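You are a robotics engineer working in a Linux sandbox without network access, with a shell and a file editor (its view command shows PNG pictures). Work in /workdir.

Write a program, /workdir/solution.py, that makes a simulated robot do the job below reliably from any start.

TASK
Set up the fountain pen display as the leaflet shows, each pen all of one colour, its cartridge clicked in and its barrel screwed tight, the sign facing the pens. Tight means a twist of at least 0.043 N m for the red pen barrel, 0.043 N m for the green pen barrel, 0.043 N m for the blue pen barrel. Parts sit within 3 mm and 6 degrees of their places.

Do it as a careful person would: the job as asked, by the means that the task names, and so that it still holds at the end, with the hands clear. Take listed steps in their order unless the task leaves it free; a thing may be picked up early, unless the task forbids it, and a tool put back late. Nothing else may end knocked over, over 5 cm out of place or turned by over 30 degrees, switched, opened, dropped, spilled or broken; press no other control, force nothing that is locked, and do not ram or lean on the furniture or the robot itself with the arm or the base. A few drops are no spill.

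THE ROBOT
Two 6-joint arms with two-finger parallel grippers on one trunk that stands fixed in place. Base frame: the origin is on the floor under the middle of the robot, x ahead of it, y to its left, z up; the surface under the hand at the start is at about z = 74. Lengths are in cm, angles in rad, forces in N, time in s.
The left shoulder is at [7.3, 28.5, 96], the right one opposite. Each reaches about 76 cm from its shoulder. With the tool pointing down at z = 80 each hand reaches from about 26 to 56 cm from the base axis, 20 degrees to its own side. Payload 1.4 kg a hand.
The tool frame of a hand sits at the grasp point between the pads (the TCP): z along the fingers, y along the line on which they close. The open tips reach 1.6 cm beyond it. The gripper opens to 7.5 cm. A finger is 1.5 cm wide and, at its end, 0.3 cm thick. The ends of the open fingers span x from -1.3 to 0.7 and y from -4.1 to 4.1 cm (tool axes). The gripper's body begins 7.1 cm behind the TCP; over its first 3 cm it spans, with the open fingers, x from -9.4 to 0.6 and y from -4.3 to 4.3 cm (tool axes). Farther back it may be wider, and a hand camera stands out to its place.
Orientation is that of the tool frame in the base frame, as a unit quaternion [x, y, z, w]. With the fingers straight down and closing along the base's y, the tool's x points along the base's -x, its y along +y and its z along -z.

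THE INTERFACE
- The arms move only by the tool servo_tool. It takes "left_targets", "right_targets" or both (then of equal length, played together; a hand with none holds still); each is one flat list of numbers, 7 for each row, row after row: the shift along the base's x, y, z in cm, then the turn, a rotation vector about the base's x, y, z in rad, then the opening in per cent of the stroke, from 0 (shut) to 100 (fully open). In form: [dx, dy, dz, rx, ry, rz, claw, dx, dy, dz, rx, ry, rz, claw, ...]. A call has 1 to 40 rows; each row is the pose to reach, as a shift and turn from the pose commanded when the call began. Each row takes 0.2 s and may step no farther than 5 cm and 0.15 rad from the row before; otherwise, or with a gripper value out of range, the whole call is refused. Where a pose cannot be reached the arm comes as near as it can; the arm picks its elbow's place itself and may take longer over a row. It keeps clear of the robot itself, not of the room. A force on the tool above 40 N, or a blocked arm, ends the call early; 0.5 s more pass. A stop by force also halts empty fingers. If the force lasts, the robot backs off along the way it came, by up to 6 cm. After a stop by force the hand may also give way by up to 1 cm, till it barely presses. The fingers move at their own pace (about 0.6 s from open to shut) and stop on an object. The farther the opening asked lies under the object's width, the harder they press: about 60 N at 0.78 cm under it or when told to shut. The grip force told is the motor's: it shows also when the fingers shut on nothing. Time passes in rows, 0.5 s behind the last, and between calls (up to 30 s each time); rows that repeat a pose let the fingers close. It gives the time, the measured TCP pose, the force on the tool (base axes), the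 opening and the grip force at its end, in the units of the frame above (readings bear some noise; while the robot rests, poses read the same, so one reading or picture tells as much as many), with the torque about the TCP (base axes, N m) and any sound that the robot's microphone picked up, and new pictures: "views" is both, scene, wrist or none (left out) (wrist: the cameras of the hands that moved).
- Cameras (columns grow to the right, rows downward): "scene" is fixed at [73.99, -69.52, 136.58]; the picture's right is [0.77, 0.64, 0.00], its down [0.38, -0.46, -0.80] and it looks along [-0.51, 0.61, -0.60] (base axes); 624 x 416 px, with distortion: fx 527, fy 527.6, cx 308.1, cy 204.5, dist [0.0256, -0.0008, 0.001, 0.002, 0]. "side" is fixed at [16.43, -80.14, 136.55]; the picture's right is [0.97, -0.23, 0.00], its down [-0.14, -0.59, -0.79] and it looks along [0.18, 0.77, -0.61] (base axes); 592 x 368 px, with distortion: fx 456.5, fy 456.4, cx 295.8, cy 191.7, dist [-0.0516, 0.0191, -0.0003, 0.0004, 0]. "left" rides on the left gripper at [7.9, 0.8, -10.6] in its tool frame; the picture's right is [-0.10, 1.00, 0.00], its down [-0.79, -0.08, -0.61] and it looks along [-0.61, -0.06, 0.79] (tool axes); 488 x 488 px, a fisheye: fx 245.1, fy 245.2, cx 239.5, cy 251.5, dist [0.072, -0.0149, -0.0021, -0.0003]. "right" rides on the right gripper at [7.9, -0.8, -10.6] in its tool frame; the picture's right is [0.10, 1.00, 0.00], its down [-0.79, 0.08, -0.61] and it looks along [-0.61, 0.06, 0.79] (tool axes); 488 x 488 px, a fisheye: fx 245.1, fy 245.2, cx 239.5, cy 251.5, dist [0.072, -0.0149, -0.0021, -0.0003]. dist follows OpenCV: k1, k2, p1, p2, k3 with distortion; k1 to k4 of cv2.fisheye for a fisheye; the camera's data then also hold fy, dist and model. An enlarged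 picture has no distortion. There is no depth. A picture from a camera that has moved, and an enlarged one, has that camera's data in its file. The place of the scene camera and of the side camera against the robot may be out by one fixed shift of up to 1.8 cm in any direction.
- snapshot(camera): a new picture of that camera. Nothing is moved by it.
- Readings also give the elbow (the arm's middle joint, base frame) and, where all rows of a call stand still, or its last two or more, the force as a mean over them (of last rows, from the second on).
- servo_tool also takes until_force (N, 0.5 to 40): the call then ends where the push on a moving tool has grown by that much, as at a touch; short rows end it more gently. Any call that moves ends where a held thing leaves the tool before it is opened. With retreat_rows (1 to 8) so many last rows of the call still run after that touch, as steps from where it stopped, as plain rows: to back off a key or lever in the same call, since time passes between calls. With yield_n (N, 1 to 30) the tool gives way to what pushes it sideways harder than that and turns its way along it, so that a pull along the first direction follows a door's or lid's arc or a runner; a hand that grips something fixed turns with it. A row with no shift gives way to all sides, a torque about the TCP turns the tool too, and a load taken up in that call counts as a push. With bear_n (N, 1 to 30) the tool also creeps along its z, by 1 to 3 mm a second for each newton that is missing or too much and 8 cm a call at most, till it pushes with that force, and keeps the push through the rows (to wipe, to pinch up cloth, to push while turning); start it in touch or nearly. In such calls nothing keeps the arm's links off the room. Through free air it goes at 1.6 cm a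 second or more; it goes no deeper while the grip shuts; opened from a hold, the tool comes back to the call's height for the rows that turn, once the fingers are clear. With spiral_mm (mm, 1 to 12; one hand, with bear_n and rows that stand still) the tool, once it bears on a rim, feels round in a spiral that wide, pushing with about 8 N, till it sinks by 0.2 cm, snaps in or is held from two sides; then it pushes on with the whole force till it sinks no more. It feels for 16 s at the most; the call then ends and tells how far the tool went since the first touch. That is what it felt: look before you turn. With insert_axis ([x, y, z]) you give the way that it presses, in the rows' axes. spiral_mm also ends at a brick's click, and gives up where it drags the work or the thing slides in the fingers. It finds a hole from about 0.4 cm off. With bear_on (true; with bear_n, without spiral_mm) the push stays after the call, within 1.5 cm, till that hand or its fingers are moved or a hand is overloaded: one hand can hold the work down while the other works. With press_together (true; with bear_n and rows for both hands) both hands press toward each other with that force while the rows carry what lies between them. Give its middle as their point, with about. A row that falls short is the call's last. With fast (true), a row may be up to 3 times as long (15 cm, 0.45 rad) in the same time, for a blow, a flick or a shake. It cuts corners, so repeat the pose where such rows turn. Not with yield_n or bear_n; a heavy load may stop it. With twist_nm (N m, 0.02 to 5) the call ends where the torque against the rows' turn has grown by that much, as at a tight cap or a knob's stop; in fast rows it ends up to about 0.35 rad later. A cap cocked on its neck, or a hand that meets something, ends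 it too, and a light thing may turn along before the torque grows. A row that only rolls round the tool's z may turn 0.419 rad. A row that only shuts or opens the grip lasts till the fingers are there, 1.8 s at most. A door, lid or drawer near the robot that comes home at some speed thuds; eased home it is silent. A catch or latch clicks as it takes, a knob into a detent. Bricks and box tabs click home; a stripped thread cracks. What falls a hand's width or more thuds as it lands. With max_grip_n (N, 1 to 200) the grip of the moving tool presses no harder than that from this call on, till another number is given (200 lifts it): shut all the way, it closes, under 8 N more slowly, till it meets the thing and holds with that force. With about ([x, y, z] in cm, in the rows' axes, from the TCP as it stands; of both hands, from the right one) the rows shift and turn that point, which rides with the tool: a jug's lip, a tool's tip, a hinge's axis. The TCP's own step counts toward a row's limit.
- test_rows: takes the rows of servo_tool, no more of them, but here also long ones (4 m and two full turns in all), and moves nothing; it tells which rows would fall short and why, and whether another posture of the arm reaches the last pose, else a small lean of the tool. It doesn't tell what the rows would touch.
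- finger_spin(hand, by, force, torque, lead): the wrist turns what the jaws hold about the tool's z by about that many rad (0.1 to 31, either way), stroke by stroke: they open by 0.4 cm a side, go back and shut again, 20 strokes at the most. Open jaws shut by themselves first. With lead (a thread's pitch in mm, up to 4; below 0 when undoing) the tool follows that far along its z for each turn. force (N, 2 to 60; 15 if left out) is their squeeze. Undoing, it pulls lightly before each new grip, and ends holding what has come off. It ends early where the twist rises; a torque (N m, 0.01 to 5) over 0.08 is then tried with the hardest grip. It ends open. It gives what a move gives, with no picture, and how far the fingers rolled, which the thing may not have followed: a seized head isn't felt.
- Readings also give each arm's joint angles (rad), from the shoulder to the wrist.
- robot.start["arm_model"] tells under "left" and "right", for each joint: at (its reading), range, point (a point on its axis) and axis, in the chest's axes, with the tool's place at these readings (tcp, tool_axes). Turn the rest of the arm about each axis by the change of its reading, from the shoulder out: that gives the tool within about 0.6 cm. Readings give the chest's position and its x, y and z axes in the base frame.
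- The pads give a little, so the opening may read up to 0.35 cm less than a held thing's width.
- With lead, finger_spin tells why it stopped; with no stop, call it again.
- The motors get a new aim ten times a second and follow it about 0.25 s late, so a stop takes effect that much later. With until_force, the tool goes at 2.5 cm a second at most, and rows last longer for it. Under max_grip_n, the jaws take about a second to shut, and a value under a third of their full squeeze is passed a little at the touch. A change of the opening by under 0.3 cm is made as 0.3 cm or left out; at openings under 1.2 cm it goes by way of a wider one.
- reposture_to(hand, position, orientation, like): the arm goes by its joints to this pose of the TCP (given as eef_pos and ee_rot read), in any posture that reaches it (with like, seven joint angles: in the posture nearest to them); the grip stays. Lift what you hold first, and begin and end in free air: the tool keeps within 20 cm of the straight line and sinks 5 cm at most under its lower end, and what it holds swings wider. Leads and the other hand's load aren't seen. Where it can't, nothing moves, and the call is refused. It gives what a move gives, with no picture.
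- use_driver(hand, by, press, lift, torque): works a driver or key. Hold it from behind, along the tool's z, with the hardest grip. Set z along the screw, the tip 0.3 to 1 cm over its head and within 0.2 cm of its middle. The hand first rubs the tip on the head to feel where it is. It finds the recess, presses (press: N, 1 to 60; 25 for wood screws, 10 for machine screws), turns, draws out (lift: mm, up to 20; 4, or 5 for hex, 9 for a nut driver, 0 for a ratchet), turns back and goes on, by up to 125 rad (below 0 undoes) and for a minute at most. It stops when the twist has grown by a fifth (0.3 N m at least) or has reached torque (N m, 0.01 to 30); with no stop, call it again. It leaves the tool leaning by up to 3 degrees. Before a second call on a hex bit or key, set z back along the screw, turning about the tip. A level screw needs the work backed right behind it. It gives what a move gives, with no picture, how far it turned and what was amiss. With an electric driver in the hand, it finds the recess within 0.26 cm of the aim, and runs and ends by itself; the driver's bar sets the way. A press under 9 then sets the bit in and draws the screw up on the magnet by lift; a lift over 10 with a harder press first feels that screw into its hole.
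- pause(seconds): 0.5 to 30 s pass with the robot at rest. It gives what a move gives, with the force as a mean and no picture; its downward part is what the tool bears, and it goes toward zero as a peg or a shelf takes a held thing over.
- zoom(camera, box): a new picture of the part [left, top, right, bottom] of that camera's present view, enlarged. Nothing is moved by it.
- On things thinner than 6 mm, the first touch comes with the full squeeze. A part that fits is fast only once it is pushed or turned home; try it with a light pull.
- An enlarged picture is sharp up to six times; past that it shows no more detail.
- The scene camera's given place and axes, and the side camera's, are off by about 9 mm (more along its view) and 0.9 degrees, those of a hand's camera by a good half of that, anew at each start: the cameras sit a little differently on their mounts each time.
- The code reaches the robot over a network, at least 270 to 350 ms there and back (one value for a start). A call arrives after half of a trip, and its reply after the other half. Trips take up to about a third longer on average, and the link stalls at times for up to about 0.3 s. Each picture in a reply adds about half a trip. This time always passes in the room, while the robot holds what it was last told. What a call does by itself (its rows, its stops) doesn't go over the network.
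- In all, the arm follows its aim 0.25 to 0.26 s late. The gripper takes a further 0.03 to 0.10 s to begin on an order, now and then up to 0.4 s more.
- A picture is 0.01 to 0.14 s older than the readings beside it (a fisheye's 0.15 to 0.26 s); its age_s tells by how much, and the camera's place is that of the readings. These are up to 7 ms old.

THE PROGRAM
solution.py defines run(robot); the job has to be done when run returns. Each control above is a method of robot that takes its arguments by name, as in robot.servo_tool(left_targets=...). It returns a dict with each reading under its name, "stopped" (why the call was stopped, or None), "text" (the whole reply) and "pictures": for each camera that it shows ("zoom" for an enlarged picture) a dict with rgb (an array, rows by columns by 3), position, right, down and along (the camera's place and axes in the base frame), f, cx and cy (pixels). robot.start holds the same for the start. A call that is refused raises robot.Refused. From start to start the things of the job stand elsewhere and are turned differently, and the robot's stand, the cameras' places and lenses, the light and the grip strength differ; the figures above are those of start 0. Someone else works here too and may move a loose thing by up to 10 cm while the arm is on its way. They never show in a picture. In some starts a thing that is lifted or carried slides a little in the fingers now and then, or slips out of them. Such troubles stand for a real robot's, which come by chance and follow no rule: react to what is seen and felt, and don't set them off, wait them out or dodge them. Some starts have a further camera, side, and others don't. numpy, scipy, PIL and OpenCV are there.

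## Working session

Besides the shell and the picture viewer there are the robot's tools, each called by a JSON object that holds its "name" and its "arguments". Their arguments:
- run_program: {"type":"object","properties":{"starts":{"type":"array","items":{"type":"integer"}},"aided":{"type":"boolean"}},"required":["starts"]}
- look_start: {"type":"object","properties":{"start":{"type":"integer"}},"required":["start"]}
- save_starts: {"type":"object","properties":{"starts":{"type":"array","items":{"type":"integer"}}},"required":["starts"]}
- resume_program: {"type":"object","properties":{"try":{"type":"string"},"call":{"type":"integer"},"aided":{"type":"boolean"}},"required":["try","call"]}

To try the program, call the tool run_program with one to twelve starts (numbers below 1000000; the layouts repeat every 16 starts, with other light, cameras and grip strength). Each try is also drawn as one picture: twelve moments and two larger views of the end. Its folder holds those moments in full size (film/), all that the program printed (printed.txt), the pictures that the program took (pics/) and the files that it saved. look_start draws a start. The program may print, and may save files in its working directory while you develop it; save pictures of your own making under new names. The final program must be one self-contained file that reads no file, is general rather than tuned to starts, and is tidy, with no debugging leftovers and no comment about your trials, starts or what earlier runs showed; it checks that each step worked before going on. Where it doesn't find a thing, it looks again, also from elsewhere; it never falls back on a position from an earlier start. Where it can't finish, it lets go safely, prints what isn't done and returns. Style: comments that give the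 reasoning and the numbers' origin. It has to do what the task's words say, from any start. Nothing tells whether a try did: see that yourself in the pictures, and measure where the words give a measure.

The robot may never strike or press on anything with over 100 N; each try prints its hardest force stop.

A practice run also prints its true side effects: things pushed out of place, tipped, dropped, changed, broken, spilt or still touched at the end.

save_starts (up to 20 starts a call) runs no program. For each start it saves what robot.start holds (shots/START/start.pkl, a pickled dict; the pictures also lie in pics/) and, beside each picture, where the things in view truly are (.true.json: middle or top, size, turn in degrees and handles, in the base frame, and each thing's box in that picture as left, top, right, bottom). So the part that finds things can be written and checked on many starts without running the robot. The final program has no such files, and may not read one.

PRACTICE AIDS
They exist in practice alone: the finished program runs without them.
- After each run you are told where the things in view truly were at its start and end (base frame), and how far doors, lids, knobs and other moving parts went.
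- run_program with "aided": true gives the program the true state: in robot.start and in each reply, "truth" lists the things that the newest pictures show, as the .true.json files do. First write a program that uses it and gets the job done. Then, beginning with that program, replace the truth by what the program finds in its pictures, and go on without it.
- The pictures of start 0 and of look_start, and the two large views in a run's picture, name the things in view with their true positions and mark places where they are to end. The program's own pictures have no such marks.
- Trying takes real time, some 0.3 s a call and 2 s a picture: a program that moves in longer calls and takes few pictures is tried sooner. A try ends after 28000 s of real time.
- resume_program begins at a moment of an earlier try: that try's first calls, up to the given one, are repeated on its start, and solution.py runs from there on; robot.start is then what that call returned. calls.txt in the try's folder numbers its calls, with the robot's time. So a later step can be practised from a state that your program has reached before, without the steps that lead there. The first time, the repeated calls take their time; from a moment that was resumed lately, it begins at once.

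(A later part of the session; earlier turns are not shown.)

```bash
cd /workdir && cat src/80_skills.py
```

```text
# ----------------------------------------------------------------------------------------------
# Picking parts up, passing them from hand to hand, and setting them in place.
# ----------------------------------------------------------------------------------------------


class Hands(Lookout):
    def close_in(self, arm, goal, back, look, within):
        """Bring the tool to goal(), which shifts as look() improves the belief."""
        for _ in range(4):
            arm.come_down(goal(), back)
            look()
            miss = goal()[:3, 3] - arm.pose()[:3, 3]
            along = miss @ unit(back)
            if norm(miss - along * unit(back)) < within and abs(along) < 0.3:
                return

    def insist_on(self, arm, part, wide=False):
        """Look at a part with the hand's camera, first with the block that it stands in if `wide`.
        It must not be missing."""
        block = [part.parent] if wide and isinstance(part.parent, Thing) else []
        if self.look(arm, block + [part], margin=7.0 if block else 2.0)[-1] is False and not self.seen_anyhow(part):
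            raise Trouble(f"the {part.name} is not where it was")

    def seen_anyhow(self, part):
        """Whether a hand still feels a part, or a fixed camera sees it."""
        return (part.parent in self.world.arms and part.parent.gap > 0.15
                or any(self.look(eye, [part], margin=3.0)[0] for eye in self.world.fixed))

    def shut_on(self, arm, part, width, force):
        """Grip a part, and take it to lie between the pads."""
        arm.grip(0, force)
        if not width - 0.4 < arm.gap < width + 0.3:
            raise Trouble(f"the {arm.name} hand shut to {arm.gap:.2f} cm on the {part.name}")
        T = inv(arm.pose()) @ part.pose()
        T = about(PAD, pose(swing(T[:3, :3] @ part.face(T[1, :3], width), EY))) @ T
        T[1, 3] = 0
        arm.held, roll = part, 0.1 if part.lies() else 0.02
        self.world.put(part, arm, T, np.zeros((6, 6)))
        self.world.belief.loosen(part.node, part.play(0.12) + variances(0, 0, 0, 0, 0, roll))

    def let_go(self, arm, spare=1.4):
        arm.held = None
        arm.grip(arm.gap + spare)

    def reach_for(self, arm, part, grip, opening):
        """Bring the open fingers down round a part. Returns how far up they are free of it again."""
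        def goal(height):
            return shift(z=height) @ self.planner.open_pose(part, grip, opening)

        self.park(self.world.other(arm))
        self.planner.tried.append((arm, goal(0)))
        arm.opening = opening
        over = part.corners()[:, 2].max() + 0.4 + lowest_tip(goal(0), opening, -EZ)
        self.travel(arm, arm.solve(goal(over + 3.5))[0])
        self.insist_on(arm, part, wide=True)
        self.close_in(arm, lambda: goal(over), 1.6 * EZ, lambda: self.insist_on(arm, part), (opening - grip.span) / 6)
        if part.lies():
            # The table sets the depth: the fingertips rest on it with about a newton.
            arm.move(shift(z=-0.4) @ part.grip_frame() @ grip.entry, 0.4, free=False)
        else:
            arm.move(goal(0), 0.5)
        return over

    def pick(self, arm, part, grip, opening):
        """Pick a part up from where it rests."""
        over = self.reach_for(arm, part, grip, opening)
        self.shut_on(arm, part, grip.width, part.squeeze)
        arm.move(shift(z=over + 2.5) @ arm.pose(), 0.5)
        self.check_hold(arm)

    def rise(self, arm, part):
        """Take the open fingers up off a part."""
        arm.move(shift(z=part.corners()[:, 2].max() + 1.5 + lowest_tip(arm.pose(), arm.gap, -EZ)) @ arm.pose(), 0.5)

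    def check_hold(self, arm):
        """See how a part lies in the hand, as it may have slid."""
        part = arm.held
        if arm.gap < 0.15:
            raise Trouble(f"the {part.name} has slipped out of the hand")
        self.world.belief.loosen(part.node, part.play(0.05))
        self.insist_on(arm, part)

    def hand_over(self, giver, part):
        taker, planner = self.world.other(giver), self.planner
        meetings = planner.meetings(part.node.value, giver.gap, part, planner.placings(taker, part))
        self.park(taker)
        for angles, grip in itertools.islice(planner.handovers(giver, part.node.value, giver.gap, meetings), 0, 200, 25):
            def goal(back):
                return part.pose() @ grip.T @ shift(z=-back)

            self.travel(giver, angles)
            self.check_hold(giver)
            taker.opening = grip.width + 1.4
            over = 0.4 + lowest_tip(grip.T, 0, -EZ) + part.boxes[-1][2][2]
            close, room = taker.solve(np.array([goal(back) for back in np.linspace(over + 4, -0.5, 4)]))
            if room.min() > 0:
                way = self.way(taker, close[0])
                if taker.can_follow(np.vstack([way, close])):
                    break
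        else:
            raise Trouble(f"the hands find no place to pass the {part.name}")
        taker.follow(way)
        self.check_hold(giver)
        self.insist_on(taker, part)
        self.close_in(taker, lambda: goal(over), -1.6 * goal(0)[:3, 2], lambda: self.insist_on(taker, part), 0.15)
        self.close_in(taker, lambda: goal(0), -(over + 0.6) * goal(0)[:3, 2], lambda: self.insist_on(taker, part), 0.12)
        self.shut_on(taker, part, grip.width, part.squeeze)
        self.let_go(giver, 1.0)
        giver.move(giver.pose() @ shift(z=-5), 0.5)
        self.check_hold(taker)

    def lay_down(self, arm):
        """Put what a hand holds on a free part of the table."""
        part = arm.held
        self.park(self.world.other(arm))
        goal = self.planner.free_place(arm, part)
        self.travel(arm, arm.solve(shift(z=4) @ goal)[0])
        arm.move(shift(z=-0.1) @ goal, 0.4, free=False)
        self.world.attach(part, None)
        self.let_go(arm)
        self.rise(arm, part)
        self.find([part])

    def fetch(self, part):
        """Get a part into a hand that can set it in place. Returns that arm."""
        if part.parent not in self.world.arms:
            plan = self.planner.fetching(part)
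            if plan is None:
                raise Trouble(f"no hand can get at the {part.name}")
            self.pick(*plan)
        if not part.held_by_end() or self.planner.best_seat(part.parent, part) is None:
            self.hand_over(part.parent, part)
        return part.parent

    def sight(self, arm, part, wide):
        """See a held part and its seat together."""
        world = self.world
        things = [world.stand] + [thing for thing in self.planner.bases(part)[1:] if thing is not world.stand] + [part]
        points = np.vstack([part.corners(), apply(part.place(), part.entry * EZ)])
        seen = self.look(arm, things, points, 6.0 if wide else 2.0)
        if seen[0] is False:
            raise Trouble("the stand is not where it was")
        if seen[-1] is False and not self.seen_anyhow(part):
            raise Trouble(f"the {part.name} is not where it was")
        if wide:
            for eye in world.fixed:
                self.look(eye, things, points, 4.0)

    def set_in(self, arm, part):
        """Lower a held part into its seat, as far as it goes lightly."""
        self.park(self.world.other(arm))
        if not part.turn_for(self.planner.best_seat(arm, part)):
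            raise Trouble(f"the {arm.name} hand cannot set the {part.name} in place")
        self.planner.tried.append((arm, part.tool_over(0)))
        self.travel(arm, arm.solve(part.tool_over(part.clear + 2.5))[0])
        self.check_hold(arm)
        self.sight(arm, part, True)
        if isinstance(part, Rod):
            self.land(arm, part)
            self.settle(arm, part)
        else:
            self.slide_in(arm, part)

    def land(self, arm, rod):
        """Bring a rod down on the rim of its close fit, or with luck into that."""
        self.close_in(arm, lambda: rod.tool_over(rod.clear + 0.5), 1.5 * EZ, lambda: self.sight(arm, rod, True), 0.12)
        if isinstance(rod, Barrel):
            # With the cartridge inside it there is no room to swerve.
            arm.move(rod.tool_over(rod.clear - 0.9), 0.3, free=False)
            if rod.offset()[2] > rod.clear - 0.4:
                raise Trouble(f"the {rod.name} rests on the cartridge")
            arm.move(rod.tool_over(rod.entry - 0.2), 0.3, free=False)
            return
        if rod.clear > rod.entry:
            self.close_in(arm, lambda: rod.tool_over(rod.entry + 0.4), 1.3 * EZ, lambda: self.sight(arm, rod, False), 0.08)
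        # Held up by the rim, a tilted hand slides off sideways, so it is aimed only just under it.
        arm.come_down(rod.tool_over(rod.entry - 0.2), 1.4 * EZ, free=False)

    def sunk(self, arm, rod):
        """Press lightly, and see whether a rod has gone in past the rim."""
        arm.press([1, 2, 3, 3], rod.pose()[:3, 3])
        self.world.belief.loosen(rod.node, rod.play(0.04))
        self.sight(arm, rod, True)
        height = rod.offset()[2]
        log('height %.2f' % (height - rod.entry), rod.offset())
        if abs(height - rod.entry) < 0.25:
            self.world.touch(rod, rod.entry - 0.03)
        return height < rod.entry - 0.35

    def settle(self, arm, rod):
        """A rod's chamfer catches from about a millimetre off, which is as well as the arm can aim.
        So it is stirred round on the rim, under two newtons, till it drops in."""
        aim, part = np.zeros(2), np.linspace(0, 1, 31)[1:]
        for attempt in range(7):
            if self.sunk(arm, rod):
                return
            off = rod.offset()
            if norm(off[:2]) > 0.7 or off[2] > rod.entry + 0.5:
                break
            if isinstance(rod, Nib) and attempt % 2 and self.wriggle(arm, rod):
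                continue
            # Where the last aim has left it shows how far the hand falls beside its aim.
            aim = np.clip(aim - 0.6 * off[:2], -0.4, 0.4)
            angle, radius = 6 * math.pi * part + math.atan2(off[1], off[0]), 0.28 * np.minimum(4 * part, 4 * (1 - part) / 3)
            arm.push_along(np.array([shift(*aim + r * np.array([math.cos(a), math.sin(a)])) @ rod.tool_over(off[2])
                                     for a, r in zip(angle, radius)]), -2 * EZ, rod.pose()[:3, 3])
        raise Trouble(f"the {rod.name} does not go into its place")

    def wriggle(self, arm, nib):
        """A hexagon has five degrees of play. On the rim it is turned to and fro till it drops, in
        steps so short that it is not wrenched once it has. Tells whether it seems to have."""
        start, point, last = arm.pose(), nib.pose()[:3, 3], 0
        arm.grip(0, 25)
        for angle in (7, 14, 21, 7, -7, -14, -21, -7):
            poses = about(point, spin(2, np.linspace(last, angle, 5)[1:] * DEG)) @ start
            if np.isfinite(self.planner.rate(arm, poses, arm.gap, 0.1, self.planner.bases(nib))).all():
                arm.push_along(poses, -2.5 * EZ, point)
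                last = angle
                if nib.offset()[2] < nib.entry - 0.3:
                    return True
        return False

    def slide_in(self, arm, part):
        """A square part has half a millimetre of play and no chamfer. So it leans, dips one corner
        well inside the hole, slides that against the two walls, and is stood up along them."""
        def goal(way, height, inset, leans):
            corner = np.r_[way * part.boxes[0][2][:2], 0]
            lean = spin(2, way[0] * way[1] * leans[2]) @ spin(0, -way[1] * leans[0]) @ spin(1, way[0] * leans[1])
            return part.place() @ shift(*-way * inset, height) @ about(corner, lean) @ inv(part.node.value)

        def cost(way):
            T = goal(way, part.entry - 0.5, part.inset, part.leans)
            return self.planner.rate(arm, T[None], arm.gap, 2, self.planner.bases(part), self.planner.load(arm))[0]

        ways = sorted(map(np.array, itertools.product((-1, 1), repeat=2)), key=cost)
        for way in ([way for way in ways if cost(way) <= cost(ways[0]) + 1.5] * 4)[:4]:
            def hover():
                return goal(way, part.entry + 0.5, part.inset, part.leans)

            self.close_in(arm, hover, 1.5 * EZ, lambda: self.sight(arm, part, True), 0.12)
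            arm.come_down(goal(way, part.entry - 0.25, part.inset, part.leans), 1.4 * EZ, free=False)
            # Each stage: rows, depth, what is left of the inset (x, y) and of the leans, force (x, y, down).
            stages = np.array([(0, 0.25, 1, 1, 1, 1, 1, 0, 0, 0), (3, 0.3, 1, 1, 1, 1, 1, 0, 0, 1.5),
                               (7, 0.5, 1, 0, 1, 1, 0, 0, 2.5, 1.5), (6, 0.6, 0, 0, 0.6, 1, 0, 3, 2, 1.5),
                               (7, part.entry, 0, 0, 0.2, 0, 0, 2, 1, 3), (5, part.entry, 0, 0, 0, 0, 0, 0, 0, 4)])
            rows, place = np.cumsum(stages[:, 0]), part.place()
            steps = np.column_stack([np.interp(np.arange(1, rows[-1] + 1), rows, column) for column in stages.T[1:]])
            arm.push_along(np.array([goal(way, part.entry - s[0], s[1:3] * part.inset, s[3:6] * part.leans) for s in steps]),
                           steps[:, 6:] * np.r_[way, -1] @ place[:3, :3].T, place[:3, 3])
            arm.press([3, 1, 0], place[:3, 3])
            self.world.belief.loosen(part.node, part.play(0.15))
            self.sight(arm, part, True)
            heights = apply(inv(part.place()) @ part.pose(), rectangle(0, 0, 0, *part.boxes[0][2][:2]))[:, 2]
            log('corners', heights)
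            if heights.max() < 0.6:
                return
            arm.move(shift(z=part.entry + 1) @ arm.pose(), 0.4)
            self.check_hold(arm)
        raise Trouble(f"the {part.name} does not go into its place")

    def push_home(self, arm, part):
        """Press a part down in its seat: a cartridge ever harder till it snaps in (at 5 to 25 N)."""
        point, home, force = part.pose()[:3, 3], True, 5
        if isinstance(part, Cartridge):
            for force in np.arange(5, 31, 2.5):
                arm.press([force - 1, force], point)
                home = arm.heard()
                if home:
                    break
        else:
            arm.press([3, 4, force, force], point)
        arm.press(np.r_[np.arange(force, 0, -3.0), 0, 0], point)
        return home

    def screw(self, barrel):
        """Screw a barrel tight in strokes about its axis, as few places let a hand stand upright."""
        nib = barrel.base

        def axis():
            return nib.seats()[0] @ barrel.seat @ shift(z=-barrel.THREAD / 2)

        def sweep(a, b, step):
            part = np.linspace(0, 1, 4 + int(abs(b - a) / (step * DEG)))[1:]
            return axis() @ spin(2, a + (b - a) * (0.5 * part + 0.25 * (1 - np.cos(math.pi * part)))) @ grip.T

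        def heading():
            return last + wrap(yaw_of(inv(axis()) @ arm.pose() @ inv(grip.T)) - last - 1) + 1

        arc = self.planner.arc(barrel, axis())
        if arc is None:
            raise Trouble(f"no hand can turn the {barrel.name}")
        arm, grip, first, last = arc
        self.world.put(barrel, nib, inv(nib.pose()) @ axis(), barrel.play(0.1))
        self.reach_for(arm, barrel, Grip(spin(2, first) @ grip.T, grip.width, 0, True), grip.width + 1.4)
        # The pads slip on the barrel at about 0.14 N m under 20 N: three times what is asked for, and
        # half of what wrenches the nib round in its socket.
        felt, turned = 0, 0.0
        while turned < 6 * 2 * math.pi and felt < 5:
            if turned:
                arm.follow(arm.solve(sweep(heading(), first, 6))[0])
            arm.grip(0, 20)
            if abs(arm.gap - grip.width) > 0.3:
                raise Trouble(f"the {barrel.name} is not between the fingers")
            t0 = arm.reply[arm.name + '_torque'][2]
            try:
                arm.push_along(sweep(first, last, 5), -2 * EZ, axis()[:3, 3], twist_nm=0.07)
            except Trouble:
                pass
            stop, t1 = arm.reply['stopped'], arm.reply[arm.name + '_torque'][2]
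            ts = [self.world.robot.pause(seconds=1)[arm.name + '_torque'][2] for _ in range(3)]
            turned += first - heading()
            log('TW by %.0f of %.0f turned %.0f' % ((first - heading()) / DEG, (first - last) / DEG, turned / DEG), t0, t1, ts, 'gap', arm.gap, stop)
            felt = felt + 1 if stop or turned > 4.3 * 2 * math.pi else 0
            arm.grip(grip.width + 1.4)
        self.rise(arm, barrel)
        return arm
```

```bash
cd /workdir && cat src/85_job.py
```

```text
# ----------------------------------------------------------------------------------------------
# The job, in the leaflet's order: nib units, cartridges, barrels, then the sign and the ink.
# ----------------------------------------------------------------------------------------------


class Job(Hands):
    def __init__(self, robot):
        super().__init__(robot)
        self.done = []

    def parts(self):
        """The far pens come first, so that no hand has to reach over a finished one."""
        world = self.world
        colours = sorted(COLOURS, key=lambda colour: -min(
            norm(world.nibs[colour].seats()[0][:3, 3] - arm.chain.base[:3, 3]) for arm in world.arms))
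        return [parts[colour] for parts in (world.nibs, world.cartridges, world.barrels)
                for colour in colours] + [world.sign, world.bottle]

    def inspect(self, arm, part, height=0.0):
        """See that a part sits in its place, `height` over its seat.

        One camera cannot tell a shift along its line of sight. But in the mouth of its seat a part
        has next to no room sideways, which leaves only its height to be judged.
        """
        world, seat = self.world, inv(part.base.pose()) @ part.place() @ shift(z=height)
        world.put(part, part.base, seat, carried(shift(z=-part.close_fit), variances(0.04, 0.04, 0.4, 0.025, 0.025, 0.03)))
        self.sight(arm, part, True)
        off, lean = part.offset(), lean_of(inv(part.place()) @ part.pose())
        log('OFF', part.name, 'aside %.2f height %.2f lean %.1f' % (norm(off[:2]), off[2], lean / DEG))
        if norm(off[:2]) > 0.3 or off[2] > height + 0.2 or lean > 5.5 * DEG:
            raise Trouble(f"the {part.name} does not sit right")
        world.put(part, part.base, seat, variances(0.02, 0.02, 0.02, 0.01, 0.01, 0.03))

    def press_in(self, arm, part):
        home = self.push_home(arm, part)
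        self.world.attach(part, part.base)
        self.let_go(arm)
        self.rise(arm, part)
        self.inspect(arm, part)
        if not home:
            raise Trouble(f"the {part.name} does not click in")

    def install(self, part):
        """Take a part on from wherever it has got to."""
        if not part.known:
            raise Trouble(f"cannot find the {part.name}")
        if not (isinstance(part, Rod) and part.parent is part.base and norm(part.offset()) < part.entry + 0.5):
            arm = self.fetch(part)
            self.set_in(arm, part)
            self.press_in(arm, part)
        elif not (isinstance(part, Barrel) and part.offset()[2] < 0.3):
            # It is not lifted again, as it may already hold on to what it stands in.
            plan = self.planner.fetching(part)
            if plan is None:
                raise Trouble(f"no hand can get at the {part.name}")
            arm, _, grip, _ = plan
            self.reach_for(*plan)
            self.shut_on(arm, part, grip.width, part.squeeze)
            self.settle(arm, part)
            self.press_in(arm, part)
        if isinstance(part, Barrel):
            self.inspect(self.screw(part), part, -part.THREAD)

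    def back_off(self, arm):
        """Get a hand out of whatever it was at, opening it first if it holds nothing."""
        arm.read(self.world.robot.pause(seconds=0.5))
        if arm.held is not None and (arm.gap < 0.15 or arm.held.parent is not arm):
            if arm.held.parent is arm:
                self.world.attach(arm.held, None)
            arm.held = None
        if arm.held is None and arm.opening == 0:
            arm.grip(arm.gap + 1.2)
        here = arm.pose()
        ways = [shift(z=5) @ here, here @ shift(z=-5), shift(z=2.5) @ here @ shift(z=-2.5)]
        for goal in ways if here[2, 3] < TABLE + 18 and self.world.other(arm).held is None else ways[1:2]:
            if arm.solve(goal)[1] > 0:
                return arm.move(goal, 0.5)

    def sees(self, part):
        """Whether a part is where it is believed to be."""
        for arm in self.nearest_arms(part.middle()):
            if self.go_and_see(arm, part.middle(), ignore=[part], distance=18):
                if isinstance(part.parent, Thing):
                    self.recognise(arm, self.world.picture(arm), part.parent.block())
                seen = self.look(arm, [part], margin=4)[0]
                if seen is not None:
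                    return seen
        return self.seen_anyhow(part)

    def recover(self, part, attempt):
        """After a trouble: free the hands, and find out anew where the stand and the part are."""
        world = self.world
        for arm in sorted(world.arms, key=lambda arm: arm.held is not None):
            if norm(arm.pose()[:3, 3] - (23, 50 * np.sign(arm.chain.base[1, 3]), 99)) > 5:
                self.back_off(arm)
        for arm in world.arms:
            # A nib unit stays where it is laid, but a round part may roll off the table.
            if arm.held is not None and (arm.held is not part or attempt == (4 if isinstance(part, Tube) else 2)):
                self.lay_down(arm)
        self.follow_stand()
        if attempt == 3:
            for arm in world.arms:
                arm.unsettle(0.5)
                self.calibrate(arm)
        if part.parent not in world.arms and not (part.known and self.sees(part)):
            self.find([part])

    def persist(self, part):
        for attempt in range(6):
            try:
                if attempt:
                    self.recover(part, attempt)
                self.install(part)
                self.done.append(part)
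                break
            except (Trouble, self.world.robot.Refused) as trouble:
                log('TROUBLE', trouble)
                print(f"Trouble with the {part.name}: {trouble}.")
        self.planner.tried.clear()
```

```bash
cd /workdir && cat src/10_geom.py src/20_kin.py src/35_belief.py src/38_hand.py
```

```text
import itertools
import math

import cv2
import numpy as np
from scipy.sparse.csgraph import dijkstra
from scipy.spatial.transform import Rotation

# ----------------------------------------------------------------------------------------------
# Geometry. Lengths in cm; a pose is a 4 x 4 matrix that maps a thing's own frame into another.
# ----------------------------------------------------------------------------------------------

EX, EY, EZ = np.eye(3)
DEG = math.pi / 180


def unit(v):
    v = np.asarray(v, float)
    return v / np.maximum(np.linalg.norm(v, axis=-1, keepdims=True), 1e-12)


def norm(v):
    return float(np.linalg.norm(v))


def wrap(angle, period=2 * math.pi):
    return (angle + period / 2) % period - period / 2


def rot(v):
    return cv2.Rodrigues(np.asarray(v, float))[0]


def rotvec(R):
    half = 0.5 * np.array([R[2, 1] - R[1, 2], R[0, 2] - R[2, 0], R[1, 0] - R[0, 1]])
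    sine, cosine = norm(half), (R[0, 0] + R[1, 1] + R[2, 2] - 1) / 2
    if cosine < -0.9:
        return Rotation.from_matrix(R[:3, :3]).as_rotvec()
    return half * (math.atan2(sine, cosine) / sine if sine > 1e-9 else 1.0)


def pose(R=None, p=(0, 0, 0)):
    T = np.eye(4)
    if R is not None:
        T[:3, :3] = R
    T[:3, 3] = p
    return T


def shift(x=0.0, y=0.0, z=0.0):
    return pose(None, (x, y, z))


def spin(axis, angle):
    """A turn about the x, y or z axis (0, 1, 2) as a pose; a stack of them for many angles."""
    T = np.zeros(np.shape(angle) + (4, 4))
    i, j = (axis + 1) % 3, (axis + 2) % 3
    T[..., axis, axis] = T[..., 3, 3] = 1
    T[..., i, i] = T[..., j, j] = np.cos(angle)
    T[..., j, i] = np.sin(angle)
    T[..., i, j] = -T[..., j, i]
    return T


def upright(x, y, z, yaw):
    return shift(x, y, z) @ spin(2, yaw)


def about(point, T):
    """The turn T, made about a point."""
    return shift(*point) @ T @ shift(*np.negative(point))


inv = np.linalg.inv


def apply(T, points):
    moved = np.asarray(points, float) @ np.swapaxes(T[..., :3, :3], -1, -2)
    return moved + (T[:3, 3] if T.ndim == 2 else T[..., None, :3, 3])


def yaw_of(T):
    return math.atan2(T[1, 0], T[0, 0])


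def lean_of(T):
    """Angle between a pose's z and the vertical."""
    return math.acos(np.clip(T[2, 2], -1, 1))


def swing(a, b):
    """The shortest rotation that takes direction a to direction b."""
    axis = np.cross(a, b)
    return rot(unit(axis) * math.atan2(norm(axis), np.dot(a, b)))


def nudge(T, step):
    """T shifted by step[:3] and turned by step[3:], both along its own axes."""
    return T @ pose(rot(step[3:]), step[:3])


def gap_between(A, B):
    """The step that nudges pose A onto pose B."""
    D = inv(A) @ B
    return np.r_[D[:3, 3], rotvec(D)]


def box_corners(low, high):
    return np.array(list(itertools.product(*zip(low, high))), float)


def variances(*sigmas):
    return np.diag(np.square(sigmas))


def carried(T, spread):
    """The covariance of a frame's step, as a step of a thing that is fixed at T in that frame."""
    back = T[:3, :3].T
    carry = np.kron(np.eye(2), back)
    carry[:3, 3:] = back @ np.cross(T[:3, 3], np.eye(3))
    return carry @ spread @ carry.T


class Boxes:
    """Many boxes at once, each given as (pose, low corner, high corner)."""

    def __init__(self, boxes):
        self.into = inv(np.array([T @ shift(*np.add(low, high) / 2) for T, low, high in boxes]))
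        self.half = np.array([np.subtract(high, low) / 2 for _, low, high in boxes])

    def distance(self, points):
        """From each point to the nearest box; negative inside one."""
        flat = points.reshape(-1, 3).astype(np.float32)
        best = np.full(len(flat), np.inf, np.float32)
        for into, half in zip(self.into.astype(np.float32), self.half.astype(np.float32)):
            x, y, z = np.abs(into[:3, :3] @ flat.T + into[:3, 3:]) - half[:, None]
            outside = np.sqrt(np.maximum(x, 0) ** 2 + np.maximum(y, 0) ** 2 + np.maximum(z, 0) ** 2)
            best = np.minimum(best, np.where(outside > 0, outside, np.maximum(np.maximum(x, y), z)))
        return best.reshape(points.shape[:-1])

    def hide(self, points, eye, margin):
        """Which points cannot be seen from the eye for a box in the way."""
        a = apply(self.into, points)
        way = apply(self.into, eye[None]) - a
        way[np.abs(way) < 1e-9] = 1e-9
        size = (self.half + margin)[:, None]
        near, far = (-size - a) / way, (size - a) / way
        enter, leave = np.minimum(near, far).max(axis=2), np.maximum(near, far).min(axis=2)
        return ((enter < leave) & (leave > 0) & (enter < 1)).any(axis=0)


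# ----------------------------------------------------------------------------------------------
# Kinematics. Joint angles are (yaw, shoulder, elbow, pitch, side, roll), the same way round for
# both arms. Every function takes one set of angles or poses, or a stack of them.
# ----------------------------------------------------------------------------------------------


class Chain:
    """One arm's links, measured off the robot's own arm model."""

    JOINTS = [0, 1, 3, 4, 5, 6]  # the model's third joint is a dummy
    AXES = [2, 1, 1, 1, 0, 2]

    def __init__(self, start, side):
        model = start["arm_model"][side]
        at, ends, point, axis = (np.array(model[k], float)[self.JOINTS] for k in ("at", "range", "point", "axis"))
        self.sign = np.array([axis[0, 2], 1, 1, 1, axis[0, 2], axis[0, 2]])
        self.zero = np.array([0, 0, 0, 0, math.pi / 2, 0])
        self.low, self.high = np.sort((ends.T - self.zero) * self.sign, axis=0)
        q = (at - self.zero) * self.sign
        ahead = np.array([math.cos(q[0]), math.sin(q[0]), 0])
        wrist = point[4] + axis[4] * np.dot(point[5] - point[4], axis[4])
        fore = point[3] - point[2]
        self.base = pose(Rotation.from_matrix(np.array(start["chest axes"]).T).as_matrix(),
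                         start["chest position"]) @ shift(*point[0, :2], point[1, 2])
        self.bend = math.atan2(fore @ ahead, fore[2]) - q[1] - q[2]
        self.out, self.upper, self.fore = (point[1] - point[0]) @ ahead, norm(point[2] - point[1]), norm(fore)
        self.neck = norm(wrist - point[3])
        self.tool = np.array(model["tool_axes"]) @ (np.array(model["tcp"]) - wrist)
        self.links = [np.eye(4), shift(x=self.out), shift(z=self.upper),
                      shift(self.fore * math.sin(self.bend), 0, self.fore * math.cos(self.bend)),
                      shift(z=self.neck), np.eye(4)]

    def frames(self, q):
        """The pose of each joint, and last that of the tool."""
        q, T, out = np.asarray(q, float), self.base, []
        for k, (link, axis) in enumerate(zip(self.links, self.AXES)):
            T = T @ link @ spin(axis, q[..., k])
            out.append(T)
        return out + [T @ shift(*self.tool)]

    def fk(self, q):
        return self.frames(q)[-1]

    def ik(self, T):
        """The angles (elbow up) for tool poses. Out of reach, the elbow is given as straight."""
        T = inv(self.base) @ T
        wrist = T[..., :3, 3] - T[..., :3, :3] @ self.tool
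        yaw = np.arctan2(wrist[..., 1], wrist[..., 0])
        M = spin(2, -yaw) @ T
        side = -np.arcsin(np.clip(M[..., 1, 2], -1, 1))
        pitch = np.arctan2(M[..., 0, 2], M[..., 2, 2]) % (2 * math.pi)
        roll = np.arctan2(M[..., 1, 0], M[..., 1, 1])
        r = np.hypot(wrist[..., 0], wrist[..., 1]) - self.out - self.neck * np.sin(pitch)
        z = wrist[..., 2] - self.neck * np.cos(pitch)
        cosine = (r * r + z * z - self.upper ** 2 - self.fore ** 2) / (2 * self.upper * self.fore)
        fold = np.arccos(np.clip(cosine, -1, 1))
        shoulder = np.arctan2(r, z) - np.arctan2(self.fore * np.sin(fold), self.upper + self.fore * np.cos(fold))
        elbow = fold - self.bend
        return np.stack([yaw, shoulder, elbow, pitch - shoulder - elbow, side, roll], -1)

    def room(self, q):
        """The least distance from a limit, in rad. A straight elbow is one too: near it the arm
        has no control along its length."""
        return np.minimum(np.minimum(q - self.low, self.high - q).min(axis=-1), 0.5 * (q[..., 2] + self.bend) - 0.12)

    def carry(self, q, step):
        """The change of the angles that moves the hand as a small step of the arm's foot would."""
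        yaw, shoulder, elbow, wrist, side, _ = np.moveaxis(q, -1, 0)
        (up_r, up_z), (fore_r, fore_z), (neck_r, neck_z), (across, ahead) = (
            (np.sin(a), np.cos(a)) for a in (shoulder, shoulder + elbow + self.bend, shoulder + elbow + wrist, yaw))
        r = self.out + self.upper * up_r + self.fore * fore_r + self.neck * neck_r
        z = self.upper * up_z + self.fore * fore_z + self.neck * neck_z
        (out, aside), (tip, nod) = ((x * ahead + y * across, y * ahead - x * across) for x, y in (step[:2], step[3:5]))
        slew = (aside - tip * z) / np.maximum(r, 5)
        roll = (tip * neck_r - slew * neck_z) / np.maximum(np.cos(side), 0.2)
        pitch = nod + roll * np.sin(side)
        dr, dz = out + nod * z - self.neck * neck_z * pitch, step[2] - nod * r + self.neck * neck_r * pitch
        lever = np.maximum(np.sin(elbow + self.bend), 0.05)
        upper, fore = (dr * fore_r + dz * fore_z) / (self.upper * lever), -(dr * up_r + dz * up_z) / (self.fore * lever)
        return np.stack([slew + step[5], upper, fore - upper, pitch - fore, tip * neck_z + slew * neck_r, roll], -1)

    def jacobian(self, q, point):
        """Motion of a point that rides on the tool (cm), and the tool's turn, for each joint."""
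        frames = self.frames(q)
        axes = np.array([T[:3, axis] for T, axis in zip(frames, self.AXES)])
        return np.vstack([np.cross(axes, point - np.array([T[:3, 3] for T in frames[:6]])).T, axes.T])


# ----------------------------------------------------------------------------------------------
# One Kalman filter holds everything that is uncertain: the errors of the joints, the cameras'
# places and the things' poses. So a picture of a known thing also corrects the arm that took it.
# ----------------------------------------------------------------------------------------------


class Node:
    """Six numbers in the filter: a pose, or an error for each joint."""

    def __init__(self, value, at):
        self.value, self.at = value, slice(at, at + 6)

    def stepped(self, step):
        return nudge(self.value, step) if self.value.ndim == 2 else self.value + step


class Belief:
    # No outline or lens model is better than this (cm, rad).
    FLOOR = variances(0.012, 0.012, 0.012, 0.002, 0.002, 0.002)

    def __init__(self):
        self.nodes, self.P = [], np.zeros((0, 0))

    def add(self, value, spread):
        self.nodes.append(Node(value, len(self.P)))
        self.P = np.pad(self.P, (0, 6))
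        self.reset(self.nodes[-1], value, spread)
        return self.nodes[-1]

    def reset(self, node, value, spread):
        node.value = value
        self.loosen(node, spread, 0.0)

    def loosen(self, node, spread, keep=1.0):
        """Add doubt, after keeping only a part of the old."""
        self.P[node.at] *= keep
        self.P[:, node.at] *= keep
        self.P[node.at, node.at] += spread

    def slopes(self, read, nodes):
        """The pose that read() gives, and how it steps with each number of the filter."""
        T, H = read(), np.zeros((6, len(self.P)))
        for node in set(nodes):
            value = node.value
            for k, step in enumerate(1e-5 * np.eye(6)):
                node.value = node.stepped(step)
                H[:, node.at.start + k] = gap_between(T, read()) / 1e-5
                node.value = value
        return T, H

    def predict(self, read, nodes):
        T, H = self.slopes(read, nodes)
        return T, H @ self.P @ H.T

    def restate(self, node, read, nodes):
        """Let a node stand for the pose that read() gives, keeping what is known about it."""
        node.value, H = self.slopes(read, nodes)
        cross = H @ self.P
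        self.P[node.at], self.P[:, node.at] = cross, cross.T
        self.P[node.at, node.at] = cross @ H.T

    def surprise(self, read, nodes, fit):
        """How far a fit lies from what is expected, in standard deviations."""
        T, spread = self.predict(read, nodes)
        miss = fit.rest - fit.rows @ gap_between(fit.T, T)
        return math.sqrt(miss @ np.linalg.solve(fit.rows @ (spread + self.FLOOR) @ fit.rows.T + np.eye(len(miss)), miss))

    def update(self, read, nodes, fit):
        noise = np.eye(len(fit.rows)) + fit.rows @ self.FLOOR @ fit.rows.T
        before, total = [node.value for node in self.nodes], np.zeros(len(self.P))
        # The first errors are several degrees, too much for one linear step.
        for _ in range(4):
            T, H = self.slopes(read, nodes)
            H = fit.rows @ H
            gain = np.linalg.solve(H @ self.P @ H.T + noise, H @ self.P).T
            last, total = total, gain @ (fit.rest - fit.rows @ gap_between(fit.T, T) + H @ total)
            for node, value in zip(self.nodes, before):
                node.value = value
                node.value = node.stepped(total[node.at])
            if np.abs((total - last).reshape(-1, 6)[:, 3:]).max() < 0.01:
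                break
        self.P -= gain @ H @ self.P
        self.P = (self.P + self.P.T) / 2


# ----------------------------------------------------------------------------------------------
# The hand's shape, in the tool frame.
# ----------------------------------------------------------------------------------------------

STROKE = 7.5
DOWN = pose(np.diag([-1.0, 1, -1]))
FRONT, BACK, TIP = 0.62, -0.5, 1.6  # a finger's end: its x (the camera is at the front) and its z
PAD = np.array([0, 0, TIP - 0.5])   # where small things are held
FINGER_Z = [-5.5, -4.6, -3.3, -1.0, TIP]
FINGER_BACK = [-9.5, -9.5, -5.6, -2.9, BACK]
FINGER_THICK = [2.45, 2.25, 1.72, 0.77, 0.29]


def finger_balls():
    """Balls (x, y, z, radius) that fill the +y finger of a shut hand."""
    balls, z = [], TIP - 0.15
    while z > -5.5:
        r = np.interp(z, FINGER_Z, FINGER_THICK) / 2
        back, front = np.interp(z, FINGER_Z, FINGER_BACK) + r, FRONT - r
        balls += [(x, r, z, r) for x in np.linspace(back, front, min(6, 2 + int((front - back) / (2.2 * r))))]
        z -= 1.9 * r
    return np.array(balls)


def fill(low, high, size):
    """Balls that cover a box, about `size` apart."""
    span = np.subtract(high, low)
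    count = np.ceil(span / size).astype(int)
    cell = span / count
    return np.array([np.r_[low + cell * (np.array(k) + 0.5), 0.42 * norm(cell)] for k in np.ndindex(*count)])


FINGER = finger_balls()
# Rails, motor, camera and its stick. The radii include 0.4 cm for the doubt in the hand's lean.
BODY = np.vstack([fill((-9.5, -4.4, -9.0), (FRONT, 4.4, -5.5), 3.5), [(-4.4, 0, z, 3.2) for z in (-11, -14, -17)],
                  [(8.9, 0, -11.8, 2.3)], [(x, 0, -11.9, 1.0) for x in (-0.5, 1.5, 3.5, 5.5)]]) + (0, 0, 0, 0.4)
# Balls on the joint frames of the upper arm, the forearm and the wrist with its side motor.
LIMBS = {1: [(0, 0, z, 4.6) for z in (6, 13, 20, 26.4)],
         2: [(-0.24 * z, 0, z, 4.2) for z in (5, 10, 15, 20, 24.5)],
         3: [(-4.0, 0, 3.5, 3.8), (-4.5, 0, 7.4, 3.8)]}


def hand_balls(gap):
    finger = FINGER + (0, gap / 2, 0, 0)
    return np.vstack([finger, finger * (1, -1, 1, 1), BODY])


def hand_hulls(gap):
    """Convex pieces of the hand, as corner lists: what it hides in a picture."""
    rings = [[(x, gap / 2 + y, z) for x in (np.interp(z, FINGER_Z, FINGER_BACK), FRONT)
              for y in (0, np.interp(z, FINGER_Z, FINGER_THICK))] for z in (-5.5, -4.6, -3.3, -2.1, -1, -0.1, 0.8, TIP)]
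    fingers = [np.array(a + b) * (1, side, 1) for a, b in zip(rings, rings[1:]) for side in (-1, 1)]
    return fingers + [box_corners((-9.5, -4.4, -9), (FRONT, 4.4, -5.5)), box_corners((-7.3, -3, -20), (-1.5, 3, -9))]


def finger_edges(gap):
    """The fingers' outline as the hand's own camera sees it: they are darker than all else."""
    parts = []
    for side in (-1, 1):
        def at(x, y, z):
            return np.array([x, side * (gap / 2 + y), z])
        outer = [at(FRONT, 0.28, 1.44), at(FRONT, 0.72, -1.0), at(FRONT, 1.9, -3.98)]
        inner = [at(0.5, 0, 1.62), at(-0.45, 0, 1.62), at(-2.64, 0, -1.24)]
        parts += [line_edge(a, b, side * EY, LIGHTER, 0.2) for a, b in zip(outer, outer[1:])]
        parts += [line_edge(a, b, -side * EY, LIGHTER, 0.25) for a, b in zip(inner, inner[1:])]
        parts.append(line_edge(at(FRONT, 0.08, TIP), at(FRONT, 0.25, TIP), EZ, LIGHTER, 0.05))
    return np.vstack(parts)


def aimed(heading, tilt):
    """Tool orientations with the fingers tilted from straight down toward a heading.

    The camera lies on the side away from the heading, so a positive tilt lowers it.
    """
    return spin(2, heading) @ spin(1, -np.asarray(tilt)) @ DOWN


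def grid(*values):
    return [axis.ravel() for axis in np.meshgrid(*values, indexing="ij")]


def placed(R, points):
    T = R.copy()
    T[..., :3, 3] = points
    return T


def from_the_top(low, tilt):
    """A tool pose that pinches the z axis from above, with the fingertips down to height `low`.

    A tilted finger meets the axis near its lowest corner, so that much of its pad lies on it.
    """
    x = (FRONT + BACK) / 2 + 0.38 * np.clip(tilt / 25, -1, 1)
    dip = max((corner - x) * math.sin(tilt * DEG) for corner in (FRONT, BACK))
    return shift(z=low + dip) @ aimed(0, tilt * DEG) @ shift(-x, 0, -TIP)


def from_the_side(z, tilt, past):
    """A tool pose that pinches the z axis at height z, with the fingertips `past` beyond it."""
    behind = (past - (FRONT - BACK) / 2 * abs(math.cos(tilt * DEG))) / abs(math.sin(tilt * DEG))
    return shift(z=z) @ aimed(0, tilt * DEG) @ shift(-(FRONT + BACK) / 2, 0, behind - TIP)


def lowest_tip(T, gap, down):
    """How far the fingertips of a hand at T reach in a direction."""
    return float((apply(T, box_corners((BACK, -gap / 2 - 0.3, TIP), (FRONT, gap / 2 + 0.3, TIP))) @ down).max())


class Grip:
    """A way to hold a thing: the tool's pose T in its frame. With a final one it can be set in place.

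    The fingers may shut on it askew, from the pose `entry` with `span` between them, and turn it.
    """

    def __init__(self, T, width, cost, final, kind=None, entry=None, span=None):
        self.T, self.width, self.cost, self.final, self.kind = T, width, cost, final, kind
        self.entry, self.span = T if entry is None else entry, span or width

    def askew(self, point, axis, angle, cost):
        """The same grip, begun with the hand turned about an axis through a point of the thing."""
        entry = about(point, spin(axis, angle * DEG)) @ self.T
        span = self.width / math.cos(angle * DEG) + 1.4 * abs(math.tan(angle * DEG))
        return Grip(self.T, self.width, self.cost + cost, self.final, self.kind, entry, span)


def all_round(grips, count, fold):
    """Grips from `count` headings round the z axis. Those that the thing's symmetry (`fold` times
    in a turn) makes alike are of one kind."""
    return [Grip(spin(2, 2 * math.pi * k / count) @ grip.T, grip.width, grip.cost, grip.final,
                 (grip, k % max(1, count // fold))) for grip in grips for k in range(count)]


def top_grips(low, width, cost=0.0):
    """A tilt of about 15 degrees keeps the hand under its wrist, where it is stiffest."""
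    return [Grip(from_the_top(low, tilt), width, cost + ((tilt - 15) / 35) ** 2, True)
            for tilt in (-15, 0, 10, 20, 30, 38, 45, 52, 59)]


def table_grips(places, radius, width):
    """Grips on a rod that lies with its x pointing down, with the fingertips on the table.

    To reach far or keep off a wall, the hand may lean along the rod and across it, and may come
    askew: the rod then swivels into line as the fingers shut.
    """
    grips = []
    for (z, cost), way, lean, across in itertools.product(
            places, (-1, 1), (0, -12, 12, -25, 25, -35, 35, -45, 45, -55, 55), (0, -12, 12, -24, 24, -33, 33)):
        T = spin(2, (across + 90 - 90 * way) * DEG) @ from_the_side(z, way * (90 + lean), 0.6 * radius)
        grip = Grip(shift(x=radius - lowest_tip(T, width, EX)) @ T, width,
                    cost + (lean / 40) ** 2 + (across / 17) ** 2, False)
        grips += [grip.askew((0, 0, z), 0, angle, (angle / 24) ** 2) for angle in (0, -15, 15, -28, 28, -40, 40)]
    return grips
```

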